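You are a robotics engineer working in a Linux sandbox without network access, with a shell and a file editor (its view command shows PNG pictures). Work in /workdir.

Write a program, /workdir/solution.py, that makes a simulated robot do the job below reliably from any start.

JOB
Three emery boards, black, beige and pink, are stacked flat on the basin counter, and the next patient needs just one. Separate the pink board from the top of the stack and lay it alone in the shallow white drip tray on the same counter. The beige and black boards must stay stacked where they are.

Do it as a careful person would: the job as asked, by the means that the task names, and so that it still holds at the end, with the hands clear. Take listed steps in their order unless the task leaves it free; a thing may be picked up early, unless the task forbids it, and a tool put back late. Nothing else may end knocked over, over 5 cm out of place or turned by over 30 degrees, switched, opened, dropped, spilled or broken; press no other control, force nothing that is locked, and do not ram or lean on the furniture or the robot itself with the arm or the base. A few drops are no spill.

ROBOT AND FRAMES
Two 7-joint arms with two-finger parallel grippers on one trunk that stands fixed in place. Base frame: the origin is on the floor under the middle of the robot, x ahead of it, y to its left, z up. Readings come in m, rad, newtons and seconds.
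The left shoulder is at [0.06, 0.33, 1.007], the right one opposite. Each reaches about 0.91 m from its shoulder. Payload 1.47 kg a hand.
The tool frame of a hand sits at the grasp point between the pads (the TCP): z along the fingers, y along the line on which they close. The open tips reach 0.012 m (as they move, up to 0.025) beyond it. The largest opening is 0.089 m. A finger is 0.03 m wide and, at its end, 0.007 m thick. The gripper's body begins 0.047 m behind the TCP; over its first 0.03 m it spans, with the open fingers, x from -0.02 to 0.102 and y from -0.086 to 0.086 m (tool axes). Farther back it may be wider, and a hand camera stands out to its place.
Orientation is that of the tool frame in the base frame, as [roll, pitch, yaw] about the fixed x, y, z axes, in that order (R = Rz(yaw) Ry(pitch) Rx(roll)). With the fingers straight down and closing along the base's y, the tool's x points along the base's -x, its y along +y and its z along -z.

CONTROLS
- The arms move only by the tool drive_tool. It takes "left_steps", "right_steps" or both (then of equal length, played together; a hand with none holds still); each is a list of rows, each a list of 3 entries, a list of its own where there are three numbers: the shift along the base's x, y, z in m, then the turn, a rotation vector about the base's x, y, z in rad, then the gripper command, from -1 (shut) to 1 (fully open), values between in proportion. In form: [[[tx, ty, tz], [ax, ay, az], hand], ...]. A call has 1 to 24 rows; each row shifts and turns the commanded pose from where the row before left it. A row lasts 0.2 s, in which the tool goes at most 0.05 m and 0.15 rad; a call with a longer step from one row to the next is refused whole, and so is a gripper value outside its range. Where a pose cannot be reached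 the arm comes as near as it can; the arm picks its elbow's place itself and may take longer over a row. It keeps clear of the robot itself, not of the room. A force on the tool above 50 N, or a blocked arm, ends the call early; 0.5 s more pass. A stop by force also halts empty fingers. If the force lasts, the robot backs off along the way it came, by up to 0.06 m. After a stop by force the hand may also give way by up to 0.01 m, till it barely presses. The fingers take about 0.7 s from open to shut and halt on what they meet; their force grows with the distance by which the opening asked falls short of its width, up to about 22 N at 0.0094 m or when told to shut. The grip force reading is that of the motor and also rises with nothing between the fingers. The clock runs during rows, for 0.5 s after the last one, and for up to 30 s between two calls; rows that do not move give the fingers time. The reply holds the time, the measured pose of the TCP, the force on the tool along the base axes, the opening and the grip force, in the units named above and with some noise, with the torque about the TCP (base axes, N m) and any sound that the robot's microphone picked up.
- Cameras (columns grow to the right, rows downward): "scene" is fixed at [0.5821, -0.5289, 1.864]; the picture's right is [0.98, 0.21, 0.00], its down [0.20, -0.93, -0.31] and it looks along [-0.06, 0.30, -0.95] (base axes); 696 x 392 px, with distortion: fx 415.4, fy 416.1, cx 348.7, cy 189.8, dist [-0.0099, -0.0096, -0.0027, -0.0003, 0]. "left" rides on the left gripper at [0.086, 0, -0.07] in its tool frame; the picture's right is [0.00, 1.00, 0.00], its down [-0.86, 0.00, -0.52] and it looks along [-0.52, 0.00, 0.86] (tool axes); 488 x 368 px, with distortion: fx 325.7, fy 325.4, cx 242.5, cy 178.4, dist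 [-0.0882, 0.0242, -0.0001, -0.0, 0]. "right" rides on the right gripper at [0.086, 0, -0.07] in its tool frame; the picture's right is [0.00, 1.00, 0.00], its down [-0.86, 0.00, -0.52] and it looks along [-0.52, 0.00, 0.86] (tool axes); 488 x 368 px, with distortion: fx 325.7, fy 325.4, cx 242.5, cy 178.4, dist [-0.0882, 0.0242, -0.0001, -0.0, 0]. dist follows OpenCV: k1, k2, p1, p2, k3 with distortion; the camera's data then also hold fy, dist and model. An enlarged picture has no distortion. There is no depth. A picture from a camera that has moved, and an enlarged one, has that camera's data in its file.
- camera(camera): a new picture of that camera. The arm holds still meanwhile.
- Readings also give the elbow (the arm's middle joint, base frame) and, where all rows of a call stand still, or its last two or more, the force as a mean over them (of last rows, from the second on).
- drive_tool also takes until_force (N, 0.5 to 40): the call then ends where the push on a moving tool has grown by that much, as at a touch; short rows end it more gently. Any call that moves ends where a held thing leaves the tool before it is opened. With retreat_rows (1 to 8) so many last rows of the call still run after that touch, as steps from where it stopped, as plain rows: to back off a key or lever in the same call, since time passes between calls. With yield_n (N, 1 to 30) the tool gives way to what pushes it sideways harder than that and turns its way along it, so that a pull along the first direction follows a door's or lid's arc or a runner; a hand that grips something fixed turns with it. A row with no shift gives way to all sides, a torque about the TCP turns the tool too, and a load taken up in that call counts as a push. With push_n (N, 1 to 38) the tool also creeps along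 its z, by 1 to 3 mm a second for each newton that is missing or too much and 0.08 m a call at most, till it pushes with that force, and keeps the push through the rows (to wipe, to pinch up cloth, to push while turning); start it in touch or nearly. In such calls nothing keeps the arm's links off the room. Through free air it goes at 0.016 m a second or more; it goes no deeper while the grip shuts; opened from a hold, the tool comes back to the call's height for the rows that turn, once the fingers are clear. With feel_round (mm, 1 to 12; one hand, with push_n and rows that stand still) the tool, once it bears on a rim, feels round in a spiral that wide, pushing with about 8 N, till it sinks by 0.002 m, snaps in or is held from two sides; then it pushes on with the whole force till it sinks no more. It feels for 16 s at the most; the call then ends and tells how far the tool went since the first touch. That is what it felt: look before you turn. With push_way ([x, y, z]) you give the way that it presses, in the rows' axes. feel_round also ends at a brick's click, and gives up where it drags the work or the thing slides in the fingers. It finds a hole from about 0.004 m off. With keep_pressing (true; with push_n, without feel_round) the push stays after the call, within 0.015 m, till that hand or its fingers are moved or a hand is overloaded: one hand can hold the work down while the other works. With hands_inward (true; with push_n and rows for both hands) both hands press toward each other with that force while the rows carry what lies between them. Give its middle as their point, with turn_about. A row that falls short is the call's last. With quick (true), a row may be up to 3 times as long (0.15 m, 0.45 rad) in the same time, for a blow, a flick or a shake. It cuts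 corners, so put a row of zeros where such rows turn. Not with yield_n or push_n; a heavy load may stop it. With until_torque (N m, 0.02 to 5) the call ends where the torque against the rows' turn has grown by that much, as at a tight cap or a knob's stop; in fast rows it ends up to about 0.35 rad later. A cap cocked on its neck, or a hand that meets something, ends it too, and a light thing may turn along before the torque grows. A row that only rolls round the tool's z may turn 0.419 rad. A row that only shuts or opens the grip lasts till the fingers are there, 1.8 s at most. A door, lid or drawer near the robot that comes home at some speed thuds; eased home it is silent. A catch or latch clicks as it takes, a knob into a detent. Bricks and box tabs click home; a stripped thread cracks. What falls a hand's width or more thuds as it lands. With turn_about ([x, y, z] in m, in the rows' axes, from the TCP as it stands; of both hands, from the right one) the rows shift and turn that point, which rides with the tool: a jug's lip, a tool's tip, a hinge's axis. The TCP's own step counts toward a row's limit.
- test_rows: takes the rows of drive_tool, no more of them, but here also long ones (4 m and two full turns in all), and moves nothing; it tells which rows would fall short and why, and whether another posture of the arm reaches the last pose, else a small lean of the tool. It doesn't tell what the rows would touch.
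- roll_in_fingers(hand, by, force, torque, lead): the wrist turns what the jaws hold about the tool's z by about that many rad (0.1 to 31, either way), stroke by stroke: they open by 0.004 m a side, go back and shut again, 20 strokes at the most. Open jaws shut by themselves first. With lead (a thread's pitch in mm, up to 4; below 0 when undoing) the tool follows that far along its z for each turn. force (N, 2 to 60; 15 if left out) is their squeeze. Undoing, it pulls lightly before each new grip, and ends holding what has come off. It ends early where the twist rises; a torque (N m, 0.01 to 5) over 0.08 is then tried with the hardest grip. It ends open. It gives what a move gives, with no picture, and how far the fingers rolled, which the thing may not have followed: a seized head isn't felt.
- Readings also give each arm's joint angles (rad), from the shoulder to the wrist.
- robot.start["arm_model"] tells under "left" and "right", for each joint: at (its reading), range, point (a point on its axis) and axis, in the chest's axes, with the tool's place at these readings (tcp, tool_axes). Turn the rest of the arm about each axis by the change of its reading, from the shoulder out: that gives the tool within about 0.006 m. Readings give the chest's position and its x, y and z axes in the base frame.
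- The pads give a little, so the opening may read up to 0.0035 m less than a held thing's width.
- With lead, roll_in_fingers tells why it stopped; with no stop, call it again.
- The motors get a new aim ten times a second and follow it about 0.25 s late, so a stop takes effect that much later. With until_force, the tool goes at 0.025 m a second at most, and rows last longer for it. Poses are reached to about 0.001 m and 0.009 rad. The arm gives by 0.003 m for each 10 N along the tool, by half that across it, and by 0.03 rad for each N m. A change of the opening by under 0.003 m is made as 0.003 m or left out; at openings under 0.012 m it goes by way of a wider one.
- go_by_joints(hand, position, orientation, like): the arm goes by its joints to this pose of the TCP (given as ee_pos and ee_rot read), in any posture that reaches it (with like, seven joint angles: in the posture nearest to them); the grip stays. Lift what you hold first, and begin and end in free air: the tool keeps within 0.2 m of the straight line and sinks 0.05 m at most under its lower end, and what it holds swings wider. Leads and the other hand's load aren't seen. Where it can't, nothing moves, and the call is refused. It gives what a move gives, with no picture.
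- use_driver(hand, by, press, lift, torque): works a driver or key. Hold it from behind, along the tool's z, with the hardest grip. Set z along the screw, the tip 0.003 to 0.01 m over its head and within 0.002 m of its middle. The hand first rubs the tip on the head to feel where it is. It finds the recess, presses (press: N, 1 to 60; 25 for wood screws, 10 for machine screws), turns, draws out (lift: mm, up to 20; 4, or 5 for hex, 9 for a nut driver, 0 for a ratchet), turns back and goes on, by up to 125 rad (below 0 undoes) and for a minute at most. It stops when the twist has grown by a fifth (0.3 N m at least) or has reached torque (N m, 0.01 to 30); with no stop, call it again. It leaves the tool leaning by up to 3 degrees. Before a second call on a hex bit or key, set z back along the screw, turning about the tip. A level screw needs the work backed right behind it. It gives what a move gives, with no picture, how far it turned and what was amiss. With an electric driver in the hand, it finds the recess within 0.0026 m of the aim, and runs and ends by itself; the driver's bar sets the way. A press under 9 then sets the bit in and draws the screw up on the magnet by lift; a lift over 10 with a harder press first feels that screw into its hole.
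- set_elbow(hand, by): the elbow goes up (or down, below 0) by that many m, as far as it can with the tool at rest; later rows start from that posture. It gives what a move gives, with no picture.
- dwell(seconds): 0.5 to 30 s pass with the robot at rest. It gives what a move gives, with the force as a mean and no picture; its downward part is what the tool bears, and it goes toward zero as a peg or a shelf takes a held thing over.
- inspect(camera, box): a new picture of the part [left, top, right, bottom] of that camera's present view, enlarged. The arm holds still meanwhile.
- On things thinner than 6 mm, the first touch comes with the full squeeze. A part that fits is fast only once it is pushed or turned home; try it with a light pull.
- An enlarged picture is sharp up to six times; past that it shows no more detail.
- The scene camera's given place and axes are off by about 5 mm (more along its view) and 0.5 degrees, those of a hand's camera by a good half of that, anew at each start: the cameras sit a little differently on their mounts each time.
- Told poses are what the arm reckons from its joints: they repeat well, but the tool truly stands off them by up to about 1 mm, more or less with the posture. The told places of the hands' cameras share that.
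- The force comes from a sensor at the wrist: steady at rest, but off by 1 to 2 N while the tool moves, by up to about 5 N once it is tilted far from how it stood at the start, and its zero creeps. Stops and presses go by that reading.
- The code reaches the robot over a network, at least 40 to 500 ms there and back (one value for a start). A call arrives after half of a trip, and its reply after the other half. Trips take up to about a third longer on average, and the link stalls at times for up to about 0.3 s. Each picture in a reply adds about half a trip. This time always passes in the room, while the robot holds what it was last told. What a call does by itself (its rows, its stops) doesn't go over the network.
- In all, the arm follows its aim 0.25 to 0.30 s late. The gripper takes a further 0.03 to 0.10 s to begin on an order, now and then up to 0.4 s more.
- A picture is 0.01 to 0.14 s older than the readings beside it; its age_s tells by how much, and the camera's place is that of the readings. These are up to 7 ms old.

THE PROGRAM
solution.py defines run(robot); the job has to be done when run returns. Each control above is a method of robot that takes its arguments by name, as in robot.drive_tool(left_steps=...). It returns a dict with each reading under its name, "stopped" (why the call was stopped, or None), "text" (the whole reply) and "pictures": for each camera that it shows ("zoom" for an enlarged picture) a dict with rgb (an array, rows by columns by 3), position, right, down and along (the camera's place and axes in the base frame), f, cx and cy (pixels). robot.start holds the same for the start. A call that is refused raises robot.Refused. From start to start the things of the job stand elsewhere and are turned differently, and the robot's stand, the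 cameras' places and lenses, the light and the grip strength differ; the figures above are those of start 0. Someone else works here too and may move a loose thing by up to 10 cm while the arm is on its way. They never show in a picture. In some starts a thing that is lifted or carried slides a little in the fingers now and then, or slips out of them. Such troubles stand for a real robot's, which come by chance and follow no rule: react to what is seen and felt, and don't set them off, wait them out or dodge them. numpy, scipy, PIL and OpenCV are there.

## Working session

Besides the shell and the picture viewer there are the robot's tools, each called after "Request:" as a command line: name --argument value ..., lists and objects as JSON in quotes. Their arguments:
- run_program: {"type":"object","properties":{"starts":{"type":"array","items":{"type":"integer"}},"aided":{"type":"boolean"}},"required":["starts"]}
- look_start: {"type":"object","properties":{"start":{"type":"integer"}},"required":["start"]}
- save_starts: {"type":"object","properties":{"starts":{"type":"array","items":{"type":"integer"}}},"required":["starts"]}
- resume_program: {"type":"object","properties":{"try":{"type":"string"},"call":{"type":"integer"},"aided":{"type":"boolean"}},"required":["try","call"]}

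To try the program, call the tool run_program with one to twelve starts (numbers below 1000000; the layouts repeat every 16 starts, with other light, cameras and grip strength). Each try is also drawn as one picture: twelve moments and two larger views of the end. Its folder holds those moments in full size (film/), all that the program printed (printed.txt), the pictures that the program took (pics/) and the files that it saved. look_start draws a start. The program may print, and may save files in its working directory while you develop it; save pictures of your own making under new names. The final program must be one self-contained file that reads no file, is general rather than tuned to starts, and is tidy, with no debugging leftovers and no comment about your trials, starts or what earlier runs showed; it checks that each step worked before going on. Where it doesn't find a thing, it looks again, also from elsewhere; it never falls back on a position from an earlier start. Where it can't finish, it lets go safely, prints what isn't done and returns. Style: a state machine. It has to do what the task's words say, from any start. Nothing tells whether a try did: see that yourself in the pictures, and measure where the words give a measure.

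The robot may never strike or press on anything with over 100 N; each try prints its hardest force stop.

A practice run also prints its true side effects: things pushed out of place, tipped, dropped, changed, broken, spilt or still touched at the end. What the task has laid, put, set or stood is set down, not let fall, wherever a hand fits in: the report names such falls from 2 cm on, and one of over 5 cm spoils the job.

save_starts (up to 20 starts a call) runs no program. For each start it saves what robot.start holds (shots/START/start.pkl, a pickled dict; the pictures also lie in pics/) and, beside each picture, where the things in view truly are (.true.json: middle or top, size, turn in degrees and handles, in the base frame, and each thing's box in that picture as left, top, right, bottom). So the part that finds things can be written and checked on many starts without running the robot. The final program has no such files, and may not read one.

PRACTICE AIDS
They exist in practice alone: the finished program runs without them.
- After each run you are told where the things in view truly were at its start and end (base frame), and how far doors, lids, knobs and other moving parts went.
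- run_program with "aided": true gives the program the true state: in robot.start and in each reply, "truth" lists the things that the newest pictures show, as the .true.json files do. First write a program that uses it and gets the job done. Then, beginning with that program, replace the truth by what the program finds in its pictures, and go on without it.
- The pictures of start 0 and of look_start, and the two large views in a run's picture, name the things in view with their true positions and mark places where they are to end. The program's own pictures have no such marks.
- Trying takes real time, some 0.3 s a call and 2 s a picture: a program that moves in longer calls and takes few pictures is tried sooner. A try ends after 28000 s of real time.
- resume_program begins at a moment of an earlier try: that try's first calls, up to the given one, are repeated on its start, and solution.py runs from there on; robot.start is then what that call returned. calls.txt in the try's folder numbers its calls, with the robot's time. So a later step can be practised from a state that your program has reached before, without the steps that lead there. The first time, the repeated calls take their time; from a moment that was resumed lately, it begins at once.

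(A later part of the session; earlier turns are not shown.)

Request:
run_program --starts '[1000,1001,1002,1003,1004,1005,1006,1007,1008,1009,1010,1011]'

```text
start 1000: the program ran to its end; ended at 57 s after 34 calls; force stops 0; side effects: none; picture: runs/023_start1000/film.png
truly, at the start (base frame, m): emery board middle [0.56, -0.16, 0.941], turned -90.0 degrees; drip mat top [0.646, -0.441, 0.934], turned -16.0 degrees; emery board middle [0.56, -0.13, 0.932], turned -90.0 degrees; emery board middle [0.56, -0.145, 0.937], turned -90.0 degrees; drip tray middle [0.646, -0.441, 0.934], turned -16.0 degrees; air pump power switch middle [0.703, 0.159, 0.992], turned to -10.0 degrees (shut -10.0, open 10.0); air pump middle [0.7, 0.2, 0.966], turned -98.0 degrees
truly, at the end (base frame, m): emery board middle [0.649, -0.439, 0.936], turned 173.0 degrees; drip mat top [0.646, -0.441, 0.934], turned -16.0 degrees; pot autoclave start button middle [0.615, 0.367, 0.97], slid to -0.0 (shut 0.0, open 0.003); emery board middle [0.56, -0.145, 0.937], turned -90.0 degrees; air pump power switch middle [0.703, 0.159, 0.992], turned to -10.0 degrees (shut -10.0, open 10.0); emery board middle [0.56, -0.13, 0.932], turned -90.0 degrees; air pump middle [0.7, 0.2, 0.966], turned -98.0 degrees
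truly, parts that move: air pump power switch turns from -10 (shut) to 10 (open) degrees: -10 at the start, -10 to -10 on the way, -10 at the end; pot autoclave start button slides from 0 (shut) to 3 (open) mm: -0 at the start, -0 to -0 on the way, -0 at the end; cold tap turns from 0 (shut) to 120 (open) degrees: 0 at the start, 0 to 0 on the way, 0 at the end
Done: the pink board lies alone in the drip tray, the other two are still stacked.

start 1001: the program ran to its end; ended at 56 s after 34 calls; force stops 0; side effects: none; picture: runs/023_start1001/film.png
truly, at the start (base frame, m): emery board middle [0.56, -0.11, 0.941], turned -90.0 degrees; drip mat top [0.653, -0.383, 0.934], turned -6.0 degrees; emery board middle [0.56, -0.08, 0.932], turned -90.0 degrees; emery board middle [0.56, -0.095, 0.937], turned -90.0 degrees; drip tray middle [0.653, -0.383, 0.934], turned -6.0 degrees; air pump power switch middle [0.703, 0.209, 0.992], turned to -10.0 degrees (shut -10.0, open 10.0); air pump middle [0.7, 0.25, 0.966], turned -98.0 degrees
truly, at the end (base frame, m): emery board middle [0.654, -0.389, 0.936], turned 174.0 degrees; drip mat top [0.653, -0.383, 0.934], turned -6.0 degrees; pot autoclave start button middle [0.615, 0.417, 0.97], slid to -0.0 (shut 0.0, open 0.003); air pump power switch middle [0.703, 0.209, 0.992], turned to -10.0 degrees (shut -10.0, open 10.0); emery board middle [0.56, -0.095, 0.937], turned -90.0 degrees; air pump middle [0.7, 0.25, 0.966], turned -98.0 degrees; emery board middle [0.56, -0.08, 0.932], turned -90.0 degrees; pot autoclave latch middle [0.757, 0.347, 1.272], turned to 0.0 degrees (shut 0.0, open 90.0); drip tray middle [0.653, -0.383, 0.934], turned -6.0 degrees
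truly, parts that move: air pump power switch turns from -10 (shut) to 10 (open) degrees: -10 at the start, -10 to -10 on the way, -10 at the end; pot autoclave start button slides from 0 (shut) to 3 (open) mm: -0 at the start, -0 to -0 on the way, -0 at the end; pot autoclave latch turns from 0 (shut) to 90 (open) degrees: 0 at the start, 0 to 0 on the way, 0 at the end; cold tap turns from 0 (shut) to 120 (open) degrees: 0 at the start, 0 to 0 on the way, 0 at the end; hot tap turns from 0 (shut) to 120 (open) degrees: 0 at the start, 0 to 0 on the way, 0 at the end; towel dispenser cover turns from 0 (shut) to 92 (open) degrees: -0 at the start, -0 to -0 on the way, -0 at the end
Done: the pink board lies alone in the drip tray, the other two are still stacked.

start 1002: the program ran to its end; ended at 59 s after 34 calls; force stops 0; side effects: none; picture: runs/023_start1002/film.png
truly, at the start (base frame, m): emery board middle [0.61, -0.16, 0.941], turned -90.0 degrees; drip mat top [0.666, -0.418, 0.934], turned 2.0 degrees; emery board middle [0.61, -0.145, 0.937], turned -90.0 degrees; drip tray middle [0.666, -0.418, 0.934], turned 2.0 degrees; emery board middle [0.61, -0.13, 0.932], turned -90.0 degrees
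truly, at the end (base frame, m): emery board middle [0.664, -0.417, 0.936], turned -178.0 degrees; drip mat top [0.666, -0.418, 0.934], turned 2.0 degrees; emery board middle [0.61, -0.145, 0.937], turned -90.0 degrees; emery board middle [0.61, -0.13, 0.932], turned -90.0 degrees; pot autoclave start button middle [0.665, 0.367, 0.97], slid to -0.0 (shut 0.0, open 0.003)
truly, parts that move: pot autoclave start button slides from 0 (shut) to 3 (open) mm: -0 at the start, -0 to -0 on the way, -0 at the end; cold tap turns from 0 (shut) to 120 (open) degrees: 0 at the start, 0 to 0 on the way, 0 at the end; air pump power switch turns from -10 (shut) to 10 (open) degrees: -10 at the start, -10 to -10 on the way, -10 at the end; towel dispenser cover turns from 0 (shut) to 92 (open) degrees: -0 at the start, -0 to -0 on the way, -0 at the end
Done: the pink board lies alone in the drip tray, the other two are still stacked.

start 1003: the program ran to its end; ended at 58 s after 34 calls; force stops 0; side effects: none; picture: runs/023_start1003/film.png
truly, at the start (base frame, m): emery board middle [0.61, -0.16, 0.941], turned -90.0 degrees; drip mat top [0.697, -0.445, 0.934], turned 2.0 degrees; emery board middle [0.61, -0.13, 0.932], turned -90.0 degrees; emery board middle [0.61, -0.145, 0.937], turned -90.0 degrees; air pump power switch middle [0.753, 0.159, 0.992], turned to -10.0 degrees (shut -10.0, open 10.0); drip tray middle [0.697, -0.445, 0.934], turned 2.0 degrees
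truly, at the end (base frame, m): emery board middle [0.696, -0.442, 0.936], turned -178.0 degrees; drip mat top [0.697, -0.445, 0.934], turned 2.0 degrees; emery board middle [0.61, -0.145, 0.937], turned -90.0 degrees; emery board middle [0.61, -0.13, 0.932], turned -90.0 degrees; air pump power switch middle [0.753, 0.159, 0.992], turned to -10.0 degrees (shut -10.0, open 10.0)
truly, parts that move: air pump power switch turns from -10 (shut) to 10 (open) degrees: -10 at the start, -10 to -10 on the way, -10 at the end; towel dispenser cover turns from 0 (shut) to 92 (open) degrees: -0 at the start, -0 to -0 on the way, -0 at the end
Done: the pink board lies alone in the drip tray, the other two are still stacked.

start 1004: the program ran to its end; ended at 48 s after 33 calls; force stops 0; side effects: none; picture: runs/023_start1004/film.png
truly, at the start (base frame, m): emery board middle [0.61, -0.16, 0.941], turned -90.0 degrees; drip mat top [0.666, -0.422, 0.934], turned -2.0 degrees; drip tray middle [0.666, -0.422, 0.934], turned -2.0 degrees; pot autoclave start button middle [0.665, 0.367, 0.97], slid to -0.0 (shut 0.0, open 0.003)
truly, at the end (base frame, m): emery board middle [0.666, -0.425, 0.936], turned 178.0 degrees; drip mat top [0.666, -0.422, 0.934], turned -2.0 degrees; pot autoclave start button middle [0.665, 0.367, 0.97], slid to -0.0 (shut 0.0, open 0.003); emery board middle [0.61, -0.145, 0.937], turned -90.0 degrees; emery board middle [0.61, -0.13, 0.932], turned -90.0 degrees
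truly, parts that move: pot autoclave start button slides from 0 (shut) to 3 (open) mm: -0 at the start, -0 to -0 on the way, -0 at the end; cold tap turns from 0 (shut) to 120 (open) degrees: 0 at the start, 0 to 0 on the way, 0 at the end; hot tap turns from 0 (shut) to 120 (open) degrees: 0 at the start, 0 to 0 on the way, 0 at the end; air pump power switch turns from -10 (shut) to 10 (open) degrees: -10 at the start, -10 to -10 on the way, -10 at the end
Done: the pink board lies alone in the drip tray, the other two are still stacked.

start 1005: the program ran to its end; ended at 58 s after 34 calls; force stops 0; side effects: none; picture: runs/023_start1005/film.png
truly, at the start (base frame, m): emery board middle [0.61, -0.11, 0.941], turned -90.0 degrees; drip mat top [0.686, -0.41, 0.934], turned 174.0 degrees; emery board middle [0.61, -0.08, 0.932], turned -90.0 degrees; emery board middle [0.61, -0.095, 0.937], turned -90.0 degrees; drip tray middle [0.686, -0.41, 0.934], turned 174.0 degrees; air pump power switch middle [0.753, 0.209, 0.992], turned to -10.0 degrees (shut -10.0, open 10.0)
truly, at the end (base frame, m): emery board middle [0.685, -0.404, 0.936], turned 174.0 degrees; drip mat top [0.686, -0.41, 0.934], turned 174.0 degrees; air pump power switch middle [0.753, 0.209, 0.992], turned to -10.0 degrees (shut -10.0, open 10.0); emery board middle [0.61, -0.095, 0.937], turned -90.0 degrees; air pump middle [0.75, 0.25, 0.966], turned -98.0 degrees
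truly, parts that move: air pump power switch turns from -10 (shut) to 10 (open) degrees: -10 at the start, -10 to -10 on the way, -10 at the end; cold tap turns from 0 (shut) to 120 (open) degrees: 0 at the start, 0 to 0 on the way, 0 at the end; towel dispenser cover turns from 0 (shut) to 92 (open) degrees: -0 at the start, -0 to -0 on the way, -0 at the end
Done: the pink board lies alone in the drip tray, the other two are still stacked.

start 1006: the program ran to its end; ended at 101 s after 68 calls; force stops 0; side effects: none; picture: runs/023_start1006/film.png
truly, at the start (base frame, m): emery board middle [0.61, -0.11, 0.941], turned -90.0 degrees; drip mat top [0.698, -0.403, 0.934], turned -2.0 degrees; emery board middle [0.61, -0.08, 0.932], turned -90.0 degrees; emery board middle [0.61, -0.095, 0.937], turned -90.0 degrees; drip tray middle [0.698, -0.403, 0.934], turned -2.0 degrees
truly, at the end (base frame, m): emery board middle [0.698, -0.407, 0.936], turned 178.0 degrees; drip mat top [0.698, -0.403, 0.934], turned -2.0 degrees; emery board middle [0.611, -0.095, 0.937], turned -90.0 degrees
truly, parts that move: cold tap turns from 0 (shut) to 120 (open) degrees: 0 at the start, 0 to 0 on the way, 0 at the end; hot tap turns from 0 (shut) to 120 (open) degrees: 0 at the start, 0 to 0 on the way, 0 at the end; air pump power switch turns from -10 (shut) to 10 (open) degrees: -10 at the start, -10 to -10 on the way, -10 at the end; towel dispenser cover turns from 0 (shut) to 92 (open) degrees: -0 at the start, -0 to -0 on the way, -0 at the end
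carry: the board has slipped out of the fingers
Done: the pink board lies alone in the drip tray, the other two are still stacked.

start 1007: the program ran to its end; ended at 106 s after 65 calls; force stops 0; side effects: none; picture: runs/023_start1007/film.png
truly, at the start (base frame, m): emery board middle [0.66, -0.11, 0.941], turned -90.0 degrees; drip mat top [0.728, -0.415, 0.934], turned 176.0 degrees; pot autoclave start button middle [0.715, 0.417, 0.97], slid to -0.0 (shut 0.0, open 0.003); drip tray middle [0.728, -0.415, 0.934], turned 176.0 degrees; pot autoclave middle [0.846, 0.506, 1.083], turned -86.0 degrees; emery board middle [0.66, -0.095, 0.937], turned -90.0 degrees; emery board middle [0.66, -0.08, 0.932], turned -90.0 degrees
truly, at the end (base frame, m): emery board middle [0.729, -0.418, 0.936], turned 176.0 degrees; drip mat top [0.728, -0.415, 0.934], turned 176.0 degrees; pot autoclave start button middle [0.715, 0.417, 0.97], slid to -0.0 (shut 0.0, open 0.003); pot autoclave middle [0.846, 0.506, 1.083], turned -86.0 degrees
truly, parts that move: pot autoclave start button slides from 0 (shut) to 3 (open) mm: -0 at the start, -0 to -0 on the way, -0 at the end; cold tap turns from 0 (shut) to 120 (open) degrees: 0 at the start, 0 to 0 on the way, 0 at the end; hot tap turns from 0 (shut) to 120 (open) degrees: 0 at the start, 0 to 0 on the way, 0 at the end; air pump power switch turns from -10 (shut) to 10 (open) degrees: -10 at the start, -10 to -10 on the way, -10 at the end
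draw_off: the board has slipped out of the fingers
Done: the pink board lies alone in the drip tray, the other two are still stacked.

start 1008: the program ran to its end; ended at 47 s after 34 calls; force stops 0; side effects: none; picture: runs/023_start1008/film.png
truly, at the start (base frame, m): emery board middle [0.56, -0.16, 0.941], turned -90.0 degrees; drip mat top [0.626, -0.445, 0.934], turned 8.0 degrees; drip tray middle [0.626, -0.445, 0.934], turned 8.0 degrees; emery board middle [0.56, -0.13, 0.932], turned -90.0 degrees; emery board middle [0.56, -0.145, 0.937], turned -90.0 degrees
truly, at the end (base frame, m): emery board middle [0.622, -0.446, 0.936], turned -172.0 degrees; drip mat top [0.626, -0.445, 0.934], turned 8.0 degrees; emery board middle [0.56, -0.145, 0.937], turned -90.0 degrees; emery board middle [0.56, -0.13, 0.932], turned -90.0 degrees; pot autoclave start button middle [0.615, 0.367, 0.97], slid to -0.0 (shut 0.0, open 0.003); drip tray middle [0.626, -0.445, 0.934], turned 8.0 degrees; air pump power switch middle [0.703, 0.159, 0.992], turned to -10.0 degrees (shut -10.0, open 10.0)
truly, parts that move: pot autoclave start button slides from 0 (shut) to 3 (open) mm: -0 at the start, -0 to -0 on the way, -0 at the end; air pump power switch turns from -10 (shut) to 10 (open) degrees: -10 at the start, -10 to -10 on the way, -10 at the end; cold tap turns from 0 (shut) to 120 (open) degrees: 0 at the start, 0 to 0 on the way, 0 at the end; hot tap turns from 0 (shut) to 120 (open) degrees: 0 at the start, 0 to 0 on the way, 0 at the end
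Done: the pink board lies alone in the drip tray, the other two are still stacked.

start 1009: the program ran to its end; ended at 49 s after 33 calls; force stops 0; side effects: none; picture: runs/023_start1009/film.png
truly, at the start (base frame, m): emery board middle [0.66, -0.11, 0.941], turned -90.0 degrees; drip mat top [0.752, -0.387, 0.934], turned -1.0 degrees; drip tray middle [0.752, -0.387, 0.934], turned -1.0 degrees; emery board middle [0.66, -0.095, 0.937], turned -90.0 degrees
truly, at the end (base frame, m): emery board middle [0.749, -0.383, 0.936], turned 178.0 degrees; drip mat top [0.752, -0.387, 0.934], turned -1.0 degrees
truly, parts that move: cold tap turns from 0 (shut) to 120 (open) degrees: 0 at the start, 0 to 0 on the way, 0 at the end; hot tap turns from 0 (shut) to 120 (open) degrees: 0 at the start, 0 to 0 on the way, 0 at the end; air pump power switch turns from -10 (shut) to 10 (open) degrees: -10 at the start, -10 to -10 on the way, -10 at the end
Done: the pink board lies alone in the drip tray, the other two are still stacked.

start 1010: the program ran to its end; ended at 52 s after 33 calls; force stops 0; side effects: none; picture: runs/023_start1010/film.png
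truly, at the start (base frame, m): emery board middle [0.61, -0.16, 0.941], turned -90.0 degrees; drip mat top [0.723, -0.429, 0.934], turned -1.0 degrees; pot autoclave start button middle [0.665, 0.367, 0.97], slid to -0.0 (shut 0.0, open 0.003); emery board middle [0.61, -0.145, 0.937], turned -90.0 degrees; pot autoclave middle [0.796, 0.456, 1.083], turned -86.0 degrees; emery board middle [0.61, -0.13, 0.932], turned -90.0 degrees; toe spreader middle [0.703, 0.671, 0.936]; pot autoclave lid middle [0.794, 0.47, 1.247], turned to -0.0 degrees (shut 0.0, open 95.0); drip tray middle [0.723, -0.429, 0.934], turned -1.0 degrees; air pump middle [0.75, 0.2, 0.966], turned -98.0 degrees; air pump power switch middle [0.753, 0.159, 0.992], turned to -10.0 degrees (shut -10.0, open 10.0)
truly, at the end (base frame, m): emery board middle [0.721, -0.43, 0.936], turned 178.0 degrees; drip mat top [0.723, -0.429, 0.934], turned -1.0 degrees; pot autoclave start button middle [0.665, 0.367, 0.97], slid to -0.0 (shut 0.0, open 0.003); pot autoclave middle [0.796, 0.456, 1.083], turned -86.0 degrees; toe spreader middle [0.703, 0.671, 0.936]; pot autoclave lid middle [0.794, 0.47, 1.247], turned to -0.0 degrees (shut 0.0, open 95.0); emery board middle [0.61, -0.145, 0.937], turned -90.0 degrees; emery board middle [0.61, -0.13, 0.932], turned -90.0 degrees; air pump middle [0.75, 0.2, 0.966], turned -98.0 degrees; air pump power switch middle [0.753, 0.159, 0.992], turned to -10.0 degrees (shut -10.0, open 10.0)
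truly, parts that move: pot autoclave start button slides from 0 (shut) to 3 (open) mm: -0 at the start, -0 to -0 on the way, -0 at the end; pot autoclave lid turns from 0 (shut) to 95 (open) degrees: -0 at the start, -0 to -0 on the way, -0 at the end; air pump power switch turns from -10 (shut) to 10 (open) degrees: -10 at the start, -10 to -10 on the way, -10 at the end; cold tap turns from 0 (shut) to 120 (open) degrees: 0 at the start, 0 to 0 on the way, 0 at the end; towel dispenser cover turns from 0 (shut) to 92 (open) degrees: -0 at the start, -0 to -0 on the way, -0 at the end
Done: the pink board lies alone in the drip tray, the other two are still stacked.

start 1011: the program ran to its end; ended at 147 s after 102 calls; force stops 0; side effects: none; picture: runs/023_start1011/film.png
truly, at the start (base frame, m): emery board middle [0.61, -0.11, 0.941], turned -90.0 degrees; drip mat top [0.676, -0.37, 0.934], turned -5.0 degrees; drip tray middle [0.676, -0.37, 0.934], turned -5.0 degrees; emery board middle [0.61, -0.095, 0.937], turned -90.0 degrees; emery board middle [0.61, -0.08, 0.932], turned -90.0 degrees
truly, at the end (base frame, m): emery board middle [0.675, -0.37, 0.936], turned 176.0 degrees; drip mat top [0.676, -0.37, 0.934], turned -5.0 degrees; emery board middle [0.61, -0.095, 0.937], turned -90.0 degrees
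truly, parts that move: air pump power switch turns from -10 (shut) to 10 (open) degrees: -10 at the start, -10 to -10 on the way, -10 at the end; towel dispenser cover turns from 0 (shut) to 92 (open) degrees: -0 at the start, -0 to -0 on the way, -0 at the end; cold tap turns from 0 (shut) to 120 (open) degrees: 0 at the start, 0 to 0 on the way, 0 at the end
carry: the board has slipped out of the fingers
carry: the board has slipped out of the fingers
Done: the pink board lies alone in the drip tray, the other two are still stacked.
```

```bash
cd /workdir; cmp solution.py my/main.py && echo same; ls runs/023_start1007 runs/023_start1009; cat runs/023_start1007/printed.txt
```

```text
same
runs/023_start1007:
calls.txt
film
film.png
pics
printed.txt
solution.py

runs/023_start1009:
calls.txt
film
film.png
pics
printed.txt
solution.py
draw_off: the board has slipped out of the fingers
Done: the pink board lies alone in the drip tray, the other two are still stacked.
```

```bash
cd /workdir; sed -n 1,360p solution.py
```

```text
"""Take the pink emery board off its stack and lay it alone in the drip tray.

The right hand feels the height of the pink board's face, pinches its long
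edges less deeply than the board is thick, carries it low over the counter and
sets it down in the tray. The class Job is the state machine.
"""
from dataclasses import dataclass

import cv2
import numpy as np
from scipy import fft, ndimage, optimize
from scipy.spatial.transform import Rotation

# The things, in m.
BOARD_LENGTH, BOARD_WIDTH, BOARD_THICKNESS = 0.17, 0.02, 0.0044
TRAY_LENGTH, TRAY_WIDTH, TRAY_CORNER = 0.26, 0.178, 0.028
TRAY_RIM_WIDTH, TRAY_RIM_HEIGHT, TRAY_FLOOR = 0.011, 0.008, 0.004

# The hand, in m.
TIP_REACH = 0.025       # fingertips beyond the TCP at small openings
FEEL_OPENING = 0.012    # both tips come down on the board's face
STRADDLE_OPENING = 0.032
NARROW_OPENING = 0.025  # straddles a board that has little room beside it
PINCH_OPENING = 0.015
FULL_OPENING = 0.089
PINCH_DEPTH = 0.0035    # tips below the board's face, short of the next board
CARRY_HEIGHT = 0.0165   # board's underside above the counter

# The right arm, in m and rad. Both postures keep the elbow in, away from the side wall.
SHOULDER = np.array([0.06, -0.33, 1.007])
ARM_LENGTH = 0.632                      # shoulder to wrist, a little short of stretched
WRIST_BACK, WRIST_UP = 0.076, 0.247     # from the TCP, with the fingers straight down
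REST_PLACE, REST_YAW = np.array([0.30, -0.28, 1.19]), np.radians(-120)
REST_POSTURE = [-0.85, -0.85, 0.46, 1.93, 0.38, 1.98, 1.71]
WORK_POSTURE = [-2.0, -0.8, 1.95, 1.3, 0.75, 1.6, 1.5]
PICK_YAW, LAY_YAW = np.radians(-105), np.radians(-140)  # middles of the half turns used
LEAST_YAW = np.radians(-187)

# Where the hand's camera searches from: x, y and the hand's yaw in degrees.
LOOKOUTS = ((0.55, -0.33, -160), (0.45, -0.3, -160), (0.58, -0.28, -90), (0.55, -0.1, -90), (0.45, -0.1, -160))

TRAY_SCORE = 0.68       # least match that counts as the tray
MOST_SETBACKS, MOST_LAYINGS = 16, 5

UP = np.array([0.0, 0.0, 1.0])


# ---------------------------------------------------------------- geometry

def direction(yaw):
    return np.array([np.cos(yaw), np.sin(yaw), 0.0])


def nearest_half_turn(yaw, reference):
    """The angle of the same line that lies nearest to the reference."""
    return reference + (yaw - reference + np.pi / 2) % np.pi - np.pi / 2


def outline_distance(s, t, length, width, radius):
    """Signed distance from a rounded rectangle, positive outside."""
    a = np.abs(s) - length / 2 + radius
    b = np.abs(t) - width / 2 + radius
    outside = np.hypot(np.maximum(a, 0), np.maximum(b, 0))
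    return outside + np.minimum(np.maximum(a, b), 0) - radius


@dataclass
class Flat:
    """A flat thing: the middle of its upper face and the way of its long axis."""
    middle: np.ndarray
    yaw: float
    pitch: float = 0.0

    @property
    def turn(self):
        return Rotation.from_euler("ZY", [self.yaw, self.pitch])

    @property
    def hand_turn(self):
        """The tool square above the thing, its jaws across the long axis."""
        return self.turn * Rotation.from_euler("x", np.pi)

    def to_base(self, points):
        return np.asarray(points) @ self.turn.as_matrix().T + self.middle

    def from_base(self, points):
        return (np.asarray(points) - self.middle) @ self.turn.as_matrix()


def level_distance(one, other):
    return np.linalg.norm((one.middle - other.middle)[:2])


def room_in_tray(board, tray):
    """Least distance from the board's corners to the inner side of the rim."""
    corners = [[s * BOARD_LENGTH / 2, t * BOARD_WIDTH / 2, 0] for s in (-1, 1) for t in (-1, 1)]
    s, t, _ = tray.from_base(board.to_base(corners)).T
    return -outline_distance(s, t, TRAY_LENGTH, TRAY_WIDTH, TRAY_CORNER).max() - TRAY_RIM_WIDTH


def within_reach(point):
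    """The nearest point at the same height that the hand reaches with its fingers straight down."""
    x, y, z = point - SHOULDER
    reach = WRIST_BACK + np.sqrt(max(ARM_LENGTH ** 2 - (z + WRIST_UP) ** 2, 0))
    return point - np.array([x, y, 0]) * max(1 - reach / np.hypot(x, y), 0)


# ---------------------------------------------------------------- seeing

class View:
    """A white-balanced picture with its camera model."""

    def __init__(self, picture, shift=0.0):
        rgb = np.asarray(picture["rgb"], np.float32)
        self.grey = rgb.mean(axis=2)
        bright = self.grey >= max(np.median(self.grey), 1.0)
        self.rgb = rgb / np.median(rgb[bright] / self.grey[bright, None], axis=0)
        self.place = np.asarray(picture["position"], float) + shift
        self.axes = np.array([picture["right"], picture["down"], picture["along"]], float)
        self.lens = np.array([[picture["f"], 0, picture["cx"]],
                              [0, picture.get("fy", picture["f"]), picture["cy"]],
                              [0, 0, 1]], float)
        self.dist = np.asarray(picture.get("dist", np.zeros(5)), float)

    def rays(self, pixels):
        pixels = np.asarray(pixels, float).reshape(-1, 1, 2)
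        flat = cv2.undistortPoints(pixels, self.lens, self.dist).reshape(-1, 2)
        return flat @ self.axes[:2] + self.axes[2]

    def on_level(self, rays, z):
        return self.place + rays * (z - self.place[2]) / rays[..., 2:]

    def sample(self, image, points):
        """The image's values where the points appear; NaN outside the picture."""
        x, y, z = np.moveaxis((points - self.place) @ self.axes.T, -1, 0)
        x, y = x / np.maximum(z, 1e-3), y / np.maximum(z, 1e-3)
        k1, k2, p1, p2, k3 = self.dist
        r = x * x + y * y
        gain = 1 + r * (k1 + r * (k2 + r * k3))
        u = x * gain + 2 * p1 * x * y + p2 * (r + 2 * x * x)
        v = y * gain + 2 * p2 * x * y + p1 * (r + 2 * y * y)
        columns = np.where((z > 0) & (r < 1.6), u * self.lens[0, 0] + self.lens[0, 2], -1)
        rows = v * self.lens[1, 1] + self.lens[1, 2]
        return ndimage.map_coordinates(image, [rows, columns], order=1, cval=np.nan)

    def pink(self):
        """The board's colour without its paler reflections, out to where half of its tint is left."""
        red, green, blue = cv2.split(cv2.GaussianBlur(self.rgb, (0, 0), 0.8))
        tint, total = red + blue - 2 * green, red + green + blue
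        core = (tint > 0.11 * (total + 50)) & (red > 1.1 * green)
        if core.any():
            purity = tint / (total + 15)
            core = ndimage.binary_opening(core & (purity > 0.8 * min(np.median(purity[core]), 0.25)))
        fringe = ndimage.binary_dilation(core, iterations=2) & (tint > ndimage.maximum_filter(tint, 7) / 2)
        inner = ndimage.binary_erosion(core, iterations=2, border_value=1)
        return ndimage.binary_opening(inner | fringe, np.ones((3, 3)))

    def beige(self):
        red, green, blue = cv2.split(cv2.GaussianBlur(self.rgb, (0, 0), 0.8))
        total = red + green + blue + 50
        return (red - blue > 0.06 * total) & (green - blue > 0.03 * total)

    def black(self):
        return cv2.GaussianBlur(self.grey, (0, 0), 0.8) < 0.35 * np.percentile(self.grey, 80)

    def outlines(self, mask):
        """Rays to each patch's outline, largest first, less the picture's border."""
        contours, _ = cv2.findContours(mask.astype(np.uint8), cv2.RETR_EXTERNAL, cv2.CHAIN_APPROX_NONE)
        last = np.array(mask.shape[::-1]) - 1
        for contour in sorted(contours, key=cv2.contourArea, reverse=True):
            pixels = contour[:, 0]
            pixels = pixels[((pixels > 0) & (pixels < last)).all(axis=1)]
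            if cv2.contourArea(contour) > 100 and len(pixels) > 30:
                rays = self.rays(pixels)
                if rays[:, 2].max() < -0.1:
                    yield rays


def level_box(view, rays, z):
    """Pose, length and width of the box round an outline that lies at height z."""
    points = view.on_level(rays, z)[:, :2].astype(np.float32)
    (x, y), sides, degrees = cv2.minAreaRect(points)
    yaw = np.radians(degrees if sides[0] > sides[1] else degrees + 90)
    return Flat(np.array([x, y, z]), nearest_half_turn(yaw, PICK_YAW)), max(sides), min(sides)


def fit_board(view, rays, guess, height_doubt):
    """Fit a board of the known size to an outline; None if it does not match."""
    def misfit(p):
        board = Flat(p[:3], p[3], p[4])
        eye, local = board.from_base(view.place), rays @ board.turn.as_matrix()
        depth = -eye[2] / local[:, 2]
        s, t, _ = (eye + local * depth[:, None]).T
        radius = np.clip(np.where(s > 0, p[6], p[7]), 0, BOARD_WIDTH / 2)
        gap = outline_distance(s, t, BOARD_LENGTH, BOARD_WIDTH, radius)
        return gap * view.lens[0, 0] / depth - p[5]

    def cost(p):
        pixels = misfit(p)
        softened = np.sign(pixels) * np.sqrt(np.log1p(pixels ** 2))
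        return np.concatenate([softened * np.sqrt(300 / len(rays)), (p - start) / doubt])

    # Middle, yaw, pitch, the outline's offset in pixels and the two ends' radii.
    start = np.array([*guess.middle, guess.yaw, guess.pitch, -0.5, 0.006, 0.006])
    doubt = np.array([0.03, 0.03, height_doubt, 0.2, 0.05, 0.7, 0.004, 0.004])
    best = optimize.least_squares(cost, start, x_scale=doubt, max_nfev=150).x
    if np.mean(np.abs(misfit(best)) < 2.0) < 0.6 or abs(best[5]) > 3:
        return None
    return Flat(best[:3], best[3], best[4])


def find_board(view, z=None):
    """The pink board in full view. Without z, its size gives its height."""
    for rays in view.outlines(view.pink()):
        level = z
        if z is None:
            level = view.place[2] - BOARD_LENGTH / level_box(view, rays, view.place[2] - 1)[1]
        guess, length, width = level_box(view, rays, level)
        pixel = np.linalg.norm(guess.middle - view.place) / view.lens[0, 0]
        if abs(length - BOARD_LENGTH) < 0.02 and abs(width - BOARD_WIDTH) < 0.004 + 4 * pixel:
            board = fit_board(view, rays, guess, 0.03 if z is None else 0.003)
            if board:
                return board
    return None


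def find_upright_board(view, z):
    """The upper edge, at height z, of the pink board where it stands on its long edge."""
    for rays in view.outlines(view.pink()):
        edge, length, width = level_box(view, rays, z)
        if abs(length - BOARD_LENGTH) < 0.025 and width < 0.7 * BOARD_WIDTH:
            return edge
    return None


def track_board(view, expected):
    """The pink board close by the hand, where its ends may be out of view."""
    for rays in view.outlines(view.pink()):
        seen = level_box(view, rays, expected.middle[2])[0]
        guess = Flat(seen.middle, nearest_half_turn(seen.yaw, expected.yaw))
        return fit_board(view, rays, expected, 0.005) or fit_board(view, rays, guess, 0.005)
    return None


def edge_field(view, grid):
    """The slope of brightness on a level grid as x + iy, its length squashed to below 1."""
    plan = view.sample(np.log(cv2.GaussianBlur(view.grey, (0, 0), 0.6) + 10), grid)
    slope = (ndimage.gaussian_filter(plan, 0.8, order=(1, 0))
             + 1j * ndimage.gaussian_filter(plan, 0.8, order=(0, 1)))
    seen = np.isfinite(slope)
    slope[~seen] = 0
    grain = np.percentile(np.abs(slope[seen]), 35) if seen.any() else 1.0
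    return slope / np.hypot(np.abs(slope), 2 * grain + 0.002)


def find_tray(views, around, span):
    """Best match for the tray's bright lip within span of a point at its height, and the score."""
    cell = 0.002
    count = fft.next_fast_len(int(2 * (span + TRAY_LENGTH * 0.65) / cell))
    steps = (np.arange(count) - count // 2) * cell
    x, y = np.meshgrid(steps, steps, indexing="ij")
    grid = around + np.stack([x, y, np.zeros_like(x)], axis=-1)
    spectrum = fft.fft2(sum(edge_field(view, grid) for view in views))
    in_range = np.hypot(x, y) <= span
    best, best_score = None, -1.0
    for yaw in np.radians(np.arange(0, 180, 2)):
        s, t = x * np.cos(yaw) + y * np.sin(yaw), y * np.cos(yaw) - x * np.sin(yaw)
        gap = outline_distance(s, t, TRAY_LENGTH, TRAY_WIDTH, TRAY_CORNER)
        dx, dy = np.gradient(gap, cell)
        inside, edge, outside = (np.exp(-((gap - at) / 0.0025) ** 2) for at in (-0.006, 0, 0.007))
        pattern = ((inside + outside) / 2 - edge) * (dx + 1j * dy) / edge.sum()
        score = fft.ifft2(spectrum * np.conj(fft.fft2(fft.ifftshift(pattern)))).real * in_range
        peak = np.unravel_index(score.argmax(), score.shape)
        if score[peak] > best_score:
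            best, best_score = Flat(grid[peak], yaw), score[peak]
    return best, best_score


def jaw_offset(view, position, turn):
    """How far along the tool's y the mirror line of the two black fingertips seems to be off the TCP."""
    cell = 0.0002
    x, y = np.meshgrid(np.linspace(0, 0.02, 41), np.arange(-200, 201) * cell, indexing="ij")
    tips = np.stack([x, y, np.full_like(x, TIP_REACH)], axis=-1)
    plan = view.sample(cv2.GaussianBlur(view.grey, (0, 0), 0.8), tips @ turn.as_matrix().T + position)
    dark = np.percentile(plan, 5) + 5
    slope = ndimage.gaussian_filter1d(np.clip(plan / dark, 1.2, 2.2), 2.0, order=1)
    offsets = np.arange(-400, 401) * cell / 2
    match = -sum(np.convolve(row, row) for row in slope) * (np.abs(offsets) < 0.008)
    return offsets[match.argmax()] if match.max() > 0.2 * np.sum(slope ** 2) else None


def cover(view, mask, board, margin):
    """Area of a colour on and round a board's place, in board faces."""
    cell = 0.001
    s, t = np.meshgrid(*(np.arange(-side / 2 - margin, side / 2 + margin, cell)
                         for side in (BOARD_LENGTH, BOARD_WIDTH)))
    points = board.to_base(np.stack([s, t, np.zeros_like(s)], axis=-1))
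    return np.nansum(view.sample(mask.astype(float), points)) * cell ** 2 / (BOARD_LENGTH * BOARD_WIDTH)


def free_grip(view, board, wanted):
    """The first place along the board, from the wanted one on, with no beige board next to it."""
    s, t = np.meshgrid(np.arange(-0.1, 0.1, 0.001), (-0.027, -0.023, 0.023, 0.027))
    points = board.to_base(np.stack([s, t, np.zeros_like(s)], axis=-1))
    taken = s[view.sample(view.beige().astype(float), points) > 0.5]
    places = np.arange(wanted, BOARD_LENGTH / 2, 0.001)
    return next((at for at in places if np.all(np.abs(taken - at) > 0.02)), BOARD_LENGTH / 2)


def top_of_stack(view, stack):
    """Which of the other two boards shows its whole face at the stack's place, if just one does."""
    beige = cover(view, view.beige(), stack, 0.015) > 0.5
    black = cover(view, view.black(), stack, 0.015) > 0.5
    return None if beige == black else "beige" if beige else "black"


# ---------------------------------------------------------------- moving

class Setback(Exception):
    """A step did not work."""


class Blocked(Setback):
    """The arm met something where it expected free air."""


class Hand:
    def __init__(self, robot, side):
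        self.robot, self.side, self.reading = robot, side, robot.start
        self.asked_opening = self.opening

    @property
    def position(self):
        return np.array(self.reading[f"{self.side}_ee_pos"])

    @property
    def turn(self):
        return Rotation.from_euler("xyz", self.reading[f"{self.side}_ee_rot"])

    @property
    def opening(self):
        return self.reading[f"{self.side}_opening"]

    @property
    def squeezes(self):
        return self.reading[f"{self.side}_finger_force"] > 5

    @property
    def holds_board(self):
        return self.squeezes and abs(self.opening - BOARD_WIDTH) < 0.003

    def drive(self, shift, twist, count, **options):
        """Play equal rows; False if they were cut short."""
        grip = float(np.clip(2 * self.asked_opening / FULL_OPENING - 1, -1, 1))
        rows = [[shift.tolist(), twist.tolist(), grip]] * count
        for first in range(0, count, 24):
            self.reading = self.robot.drive_tool(**{f"{self.side}_steps": rows[first:first + 24]}, **options)
            if self.reading["stopped"]:
                return False
        return True
```

```bash
cd /workdir; sed -n 360,720p solution.py
```

```text
        return True

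    def set_opening(self, opening):
        self.asked_opening = opening
        self.drive(np.zeros(3), np.zeros(3), 3)

    def try_move(self, position, turn=None, step=0.035, turn_step=0.13, **options):
        shift = position - self.position
        twist = np.zeros(3) if turn is None else (turn * self.turn.inv()).as_rotvec()
        count = int(max(np.linalg.norm(shift) / step, np.linalg.norm(twist) / turn_step)) + 1
        return self.drive(shift / count, twist / count, count, **options)

    def move(self, position, turn=None, **options):
        """Go straight through free air."""
        held = self.holds_board
        self.try_move(position, turn, **options)
        if held and not self.holds_board:
            raise Setback("the board has slipped out of the fingers")
        self.check_arrival(position)

    def swing(self, position, turn, posture):
        """Go by the joints into a posture; straight, if the arm has no such way."""
        try:
            self.reading = self.robot.go_by_joints(hand=self.side, position=position.tolist(),
                                                   orientation=turn.as_euler("xyz").tolist(), like=posture)
        except self.robot.Refused:
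            self.try_move(position, turn)
        self.check_arrival(position)

    def check_arrival(self, position):
        if self.reading["stopped"]:
            raise Blocked(self.reading["stopped"])
        if np.linalg.norm(position - self.position) > 0.01:
            raise Setback("the hand fell short of its aim")

    def feel_down(self, distance):
        """Sink slowly; True if the hand or what it holds touched something."""
        return not self.try_move(self.position - distance * UP, step=0.0012, until_force=2.5)


# ---------------------------------------------------------------- the job

class Job:
    """Each state does one step, checks it and returns the next state."""

    def __init__(self, robot):
        self.robot = robot
        self.hand = Hand(robot, "right")
        self.board = None           # the pink board as last seen or felt
        self.on_stack = self.hemmed_in = False
        self.stack = None           # where it lay on the other two
        self.tray = None
        self.counter_z = None
        self.lifted_before = False
        self.scene = None           # the last scene view with the arm out of the way
        self.board_in_scene = None
        self.close_view = None      # the last view of the whole board from the hand
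        self.scene_shift = np.zeros(3)
        self.camera_offset = 0.0    # the hand camera's error along the closing line
        self.grip_at = 0.0          # along the board, from its middle
        self.failed_pinches = self.layings = 0
        self.pinch_depth = PINCH_DEPTH
        self.laid = self.stack_checked = False

    def run(self):
        state, setbacks = self.make_room, 0
        while state:
            try:
                state = state()
            except (Setback, self.robot.Refused) as trouble:
                print(f"{state.__name__}: {trouble}")
                if state == self.give_up:
                    break
                setbacks += 4 if isinstance(trouble, Blocked) else 1
                state = self.recover if setbacks < MOST_SETBACKS else self.give_up
        if not self.laid:
            print("Not done: the pink board has not been seen laid in the drip tray.")
        elif not self.stack_checked:
            print("Not done: the beige and black boards were not seen stacked in their place.")
        else:
            print("Done: the pink board lies alone in the drip tray, the other two are still stacked.")

    # States

    def make_room(self):
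        left = Hand(self.robot, "left")
        x, y, z = left.position
        if y < 0.2:
            left.move(np.array([min(x, 0.35), 0.25, z]))
        return self.survey

    def survey(self):
        """Find the pink board and, once the counter's height is known, see if it is in the tray."""
        self.laid = False
        self.scene = self.look("scene")
        z = None if self.counter_z is None else self.counter_z + TRAY_FLOOR + BOARD_THICKNESS
        self.board_in_scene = find_board(self.scene, z)
        self.board = self.board_in_scene or self.search(lambda view: find_board(view, z), "pink board")
        if z is not None:
            self.tray = self.see_tray(self.scene) or self.search(self.see_tray, "tray")
            placed = self.layings > 0 or level_distance(self.board, self.tray) < 0.02
            self.laid = placed and room_in_tray(self.board, self.tray) > 0.008
        if self.laid:
            return self.check_stack
        return self.approach if self.layings < MOST_LAYINGS else self.give_up

    def approach(self):
        for height in (0.16, 0.1):
            self.close_view = view = self.look_down_on(self.board, height)
            self.board = find_board(view)
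            if not self.board:
                return self.tip_over
        self.on_stack = cover(view, view.beige(), self.board, 0.02) > 0.012
        self.note_counter_height()
        self.align_scene_camera()
        return self.choose_grip

    def tip_over(self):
        """Nudge a board that has landed on its edge toward the stack, away from basin and counter's edge."""
        edge = self.stack and find_upright_board(self.close_view, self.counter_z + BOARD_WIDTH)
        if not edge:
            raise Setback("the pink board is not in full view below the hand")
        hand, side = self.hand, np.sign(self.stack.from_base(edge.middle)[1])
        hand.set_opening(FEEL_OPENING)
        hand.move(edge.to_base([0, side * 0.025, TIP_REACH + 0.015]), edge.hand_turn, step=0.015)
        for across in (0.025, 0.003):
            hand.try_move(edge.to_base([0, side * across, TIP_REACH - 0.005]), step=0.002, until_force=2.5)
        raise Setback("the pink board stood on its edge")

    def choose_grip(self):
        """Grip the middle, or as far toward the near end as the reach to the tray or the stack asks."""
        self.tray = self.see_tray(self.scene) or self.tray
        if not self.tray:
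            raise Setback("the tray is not in view")
        over_tray = self.at_carry_height(self.tray.middle)
        beyond_reach = np.linalg.norm(over_tray - within_reach(over_tray))
        wanted = min(beyond_reach + (0, 0, 0.035, -0.035)[self.failed_pinches % 4], 0.05)
        self.grip_at = free_grip(self.close_view, self.board, wanted) if self.lifted_before else wanted
        self.hemmed_in = self.grip_at > wanted
        return self.line_up

    def line_up(self):
        hand = self.hand
        hand.set_opening(STRADDLE_OPENING)
        hand.move(self.over_grip(0.022) + 0.01 * direction(self.board.yaw), self.board.hand_turn, step=0.015)
        picture = self.robot.camera(camera="right")["pictures"]["right"]
        offset = jaw_offset(View(picture), hand.position, hand.turn)
        if offset is not None:
            self.camera_offset = offset
        self.confirm_board(self.hand_view(picture), self.board, 0.015)
        return self.feel_height

    def feel_height(self):
        """Touch the board's face; twice after a slip, as the first touch flattens a leaning board."""
        hand = self.hand
        for _ in range(2 if self.lifted_before else 1):
            hand.set_opening(FEEL_OPENING)
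            hand.move(self.over_grip(0.016), self.board.hand_turn, step=0.005)
            if not hand.feel_down(0.028):
                raise Setback("the fingertips did not meet the board")
            touch_z = hand.position[2]
            hand.move(hand.position + 0.009 * UP, step=0.003)
            hand.set_opening(NARROW_OPENING if self.failed_pinches % 2 else STRADDLE_OPENING)
            self.confirm_board(self.look("right"), self.board, 0.006)
            self.board.middle[2] += touch_z - self.over_grip(0)[2]
        self.note_counter_height()
        return self.pinch

    def pinch(self):
        hand, aim = self.hand, self.over_grip(-self.pinch_depth)
        hand.move(aim + 0.011 * UP, self.board.hand_turn)
        for _ in range(6):
            free = hand.try_move(aim, self.board.hand_turn, step=0.0015, until_force=2.5)
            too_deep = aim[2] - hand.position[2]
            if not free or -0.0008 < too_deep < 0.00055:
                break
        if -0.001 < too_deep < 0.0008:
            hand.set_opening(PINCH_OPENING)
        if not hand.holds_board:
            self.failed_pinches += 1
            raise Setback("the fingers did not get hold of the board's edges")
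        if self.on_stack and not self.lifted_before:
            self.stack = self.board
        return self.lift

    def lift(self):
        self.lifted_before = True
        self.bring(self.board.middle, self.board.yaw, step=0.002)
        return self.draw_clear if self.hemmed_in else self.draw_off

    def draw_clear(self):
        """Pull a board that lay against the stack out by its end, to take it anew."""
        self.bring(self.board.to_base([self.grip_at + 0.015, 0, 0]), self.board.yaw, step=0.008)
        return self.lay

    def draw_off(self):
        """Go lengthwise toward the tray, which keeps the board over the counter."""
        self.check_level()
        self.follow_tray([self.look("scene")])
        ahead = self.board.from_base(self.tray.middle)[0]
        s, t, _ = self.tray.from_base(self.board.to_base([ahead - np.clip(ahead, -0.04, 0.04), 0, 0]))
        self.bring(self.tray.to_base([np.clip(s, -0.11, 0.11), np.clip(t, -0.05, 0.05), 0]), self.board.yaw)
        if self.on_stack and self.stack and top_of_stack(self.look("scene"), self.stack) == "black":
            return self.put_back
        return self.carry

    def put_back(self):
        self.bring(self.stack.middle, self.stack.yaw)
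        self.pinch_depth = PINCH_DEPTH - 0.0007
        raise Setback("the beige board came along")

    def carry(self):
        for _ in range(4):
            self.check_level()
            self.bring(self.tray.middle, max(nearest_half_turn(self.tray.yaw, LAY_YAW), LEAST_YAW))
            if self.follow_tray([self.look("scene"), self.look("right")]) < 0.012:
                return self.lay
        raise Setback("the tray does not stay in place")

    def lay(self):
        self.layings += 1
        self.set_down()
        self.withdraw()
        return self.survey

    def check_stack(self):
        if self.stack:
            self.stack_checked = top_of_stack(self.scene, self.stack) == "beige"
            if not self.stack_checked:
                self.stack_checked = top_of_stack(self.look_down_on(self.stack, 0.16), self.stack) == "beige"
                self.withdraw()
        return None

    def recover(self):
        self.hand.set_opening(self.hand.asked_opening)
        self.set_down()
        self.withdraw()
        return self.survey

    def give_up(self):
        self.recover()
        return None

    # Looking

    def hand_view(self, picture):
        return View(picture, self.hand.turn.apply([0, -self.camera_offset, 0]))

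    def look(self, camera):
        picture = self.robot.camera(camera=camera)["pictures"][camera]
        return View(picture, self.scene_shift) if camera == "scene" else self.hand_view(picture)

    def look_from(self, place, yaw):
        hand, goal = self.hand, Flat(within_reach(place), yaw)
        if hand.opening < FULL_OPENING - 0.005:
            hand.set_opening(FULL_OPENING)
        if np.linalg.norm(goal.middle - hand.position) > 0.12:
            hand.swing(goal.middle, goal.hand_turn, WORK_POSTURE)
        else:
            hand.move(goal.middle, goal.hand_turn)
        return self.look("right")

    def look_down_on(self, thing, height):
        return self.look_from(thing.middle + height * (UP + 0.3 * direction(thing.yaw)), thing.yaw)

    def search(self, find, name):
        """Look over the counter with the hand's camera, from several places."""
        for x, y, degrees in LOOKOUTS:
            found = find(self.look_from(np.array([x, y, REST_PLACE[2]]), np.radians(degrees)))
            if found:
                return found
        raise Setback(f"the {name} was not found")

    def at_rim_height(self, point):
        return np.array([point[0], point[1], self.counter_z + TRAY_RIM_HEIGHT])

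    def see_tray(self, view):
        tray, score = find_tray([view], self.at_rim_height(self.board.middle), 0.45)
        where_it_was = self.tray and level_distance(tray, self.tray) < 0.015
        return tray if score > TRAY_SCORE or where_it_was else None

    def follow_tray(self, views):
        """Look for the tray near its last place and tell how far it has moved."""
        last = self.tray
        tray, score = find_tray(views, self.at_rim_height(last.middle), 0.13)
        if score > TRAY_SCORE:
            self.tray = tray
        return level_distance(self.tray, last)

    def note_counter_height(self):
        if not self.lifted_before:
            self.counter_z = self.board.middle[2] - BOARD_THICKNESS * (3 if self.on_stack else 1)

    def align_scene_camera(self):
        """Take out the scene camera's mounting error, unless the board was moved meanwhile."""
        if self.board_in_scene:
            ray = self.board_in_scene.middle - self.scene.place
            error = self.board.middle - self.scene.on_level(ray, self.board.middle[2])
            if np.linalg.norm(self.scene_shift + error) < 0.025:
                self.scene_shift += error
                self.scene.place += error

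    def confirm_board(self, view, expected, tolerance):
        board = track_board(view, expected)
        if not board or level_distance(board, expected) > tolerance:
            raise Setback("the pink board is not where it should be")
        self.board = board if abs(board.pitch) > np.radians(1.5) else Flat(board.middle, board.yaw)

    # Handling

    def over_grip(self, gap):
        """The TCP's place with the fingertips that far above the board's face."""
        return self.board.to_base([self.grip_at, 0, TIP_REACH + gap])

    def at_carry_height(self, point):
        z = self.counter_z + CARRY_HEIGHT + BOARD_THICKNESS + TIP_REACH - PINCH_DEPTH
        return np.array([point[0], point[1], z])

    def bring(self, middle, yaw, step=0.012):
        """Carry the board, level and low, over a place, and see how it then sits in the fingers."""
        hand = self.hand
        aim = within_reach(self.at_carry_height(middle + self.grip_at * direction(yaw)))
        hand.move(aim, Flat(aim, yaw).hand_turn, step=step, turn_step=0.08)
        expected = hand.position + hand.turn.apply([-self.grip_at, 0, TIP_REACH - self.pinch_depth])
        self.confirm_board(self.look("right"), Flat(expected, yaw), 0.03)
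        self.grip_at = self.board.from_base(hand.position)[0]

    def check_level(self):
        if abs(self.board.pitch) > np.radians(4):
            raise Setback("the board has tipped in the fingers")

    def set_down(self):
        """Open the fingers a little, but only once the board rests on something."""
        hand = self.hand
        if hand.holds_board and not hand.feel_down(CARRY_HEIGHT + 0.01):
            raise Setback("the board has met nothing to rest on")
        if hand.squeezes:
            hand.set_opening(hand.opening + 0.007)

    def withdraw(self):
        hand = self.hand
        if self.counter_z is not None and hand.position[2] < self.counter_z + 0.12:
            x, y, z = hand.position
            hand.try_move(np.array([x, y, z + 0.015]), step=0.005)
            hand.move(within_reach(np.array([x, y, self.counter_z + 0.15])), step=0.02)
        hand.swing(REST_PLACE, Flat(REST_PLACE, REST_YAW).hand_turn, REST_POSTURE)


def run(robot):
    Job(robot).run()
```

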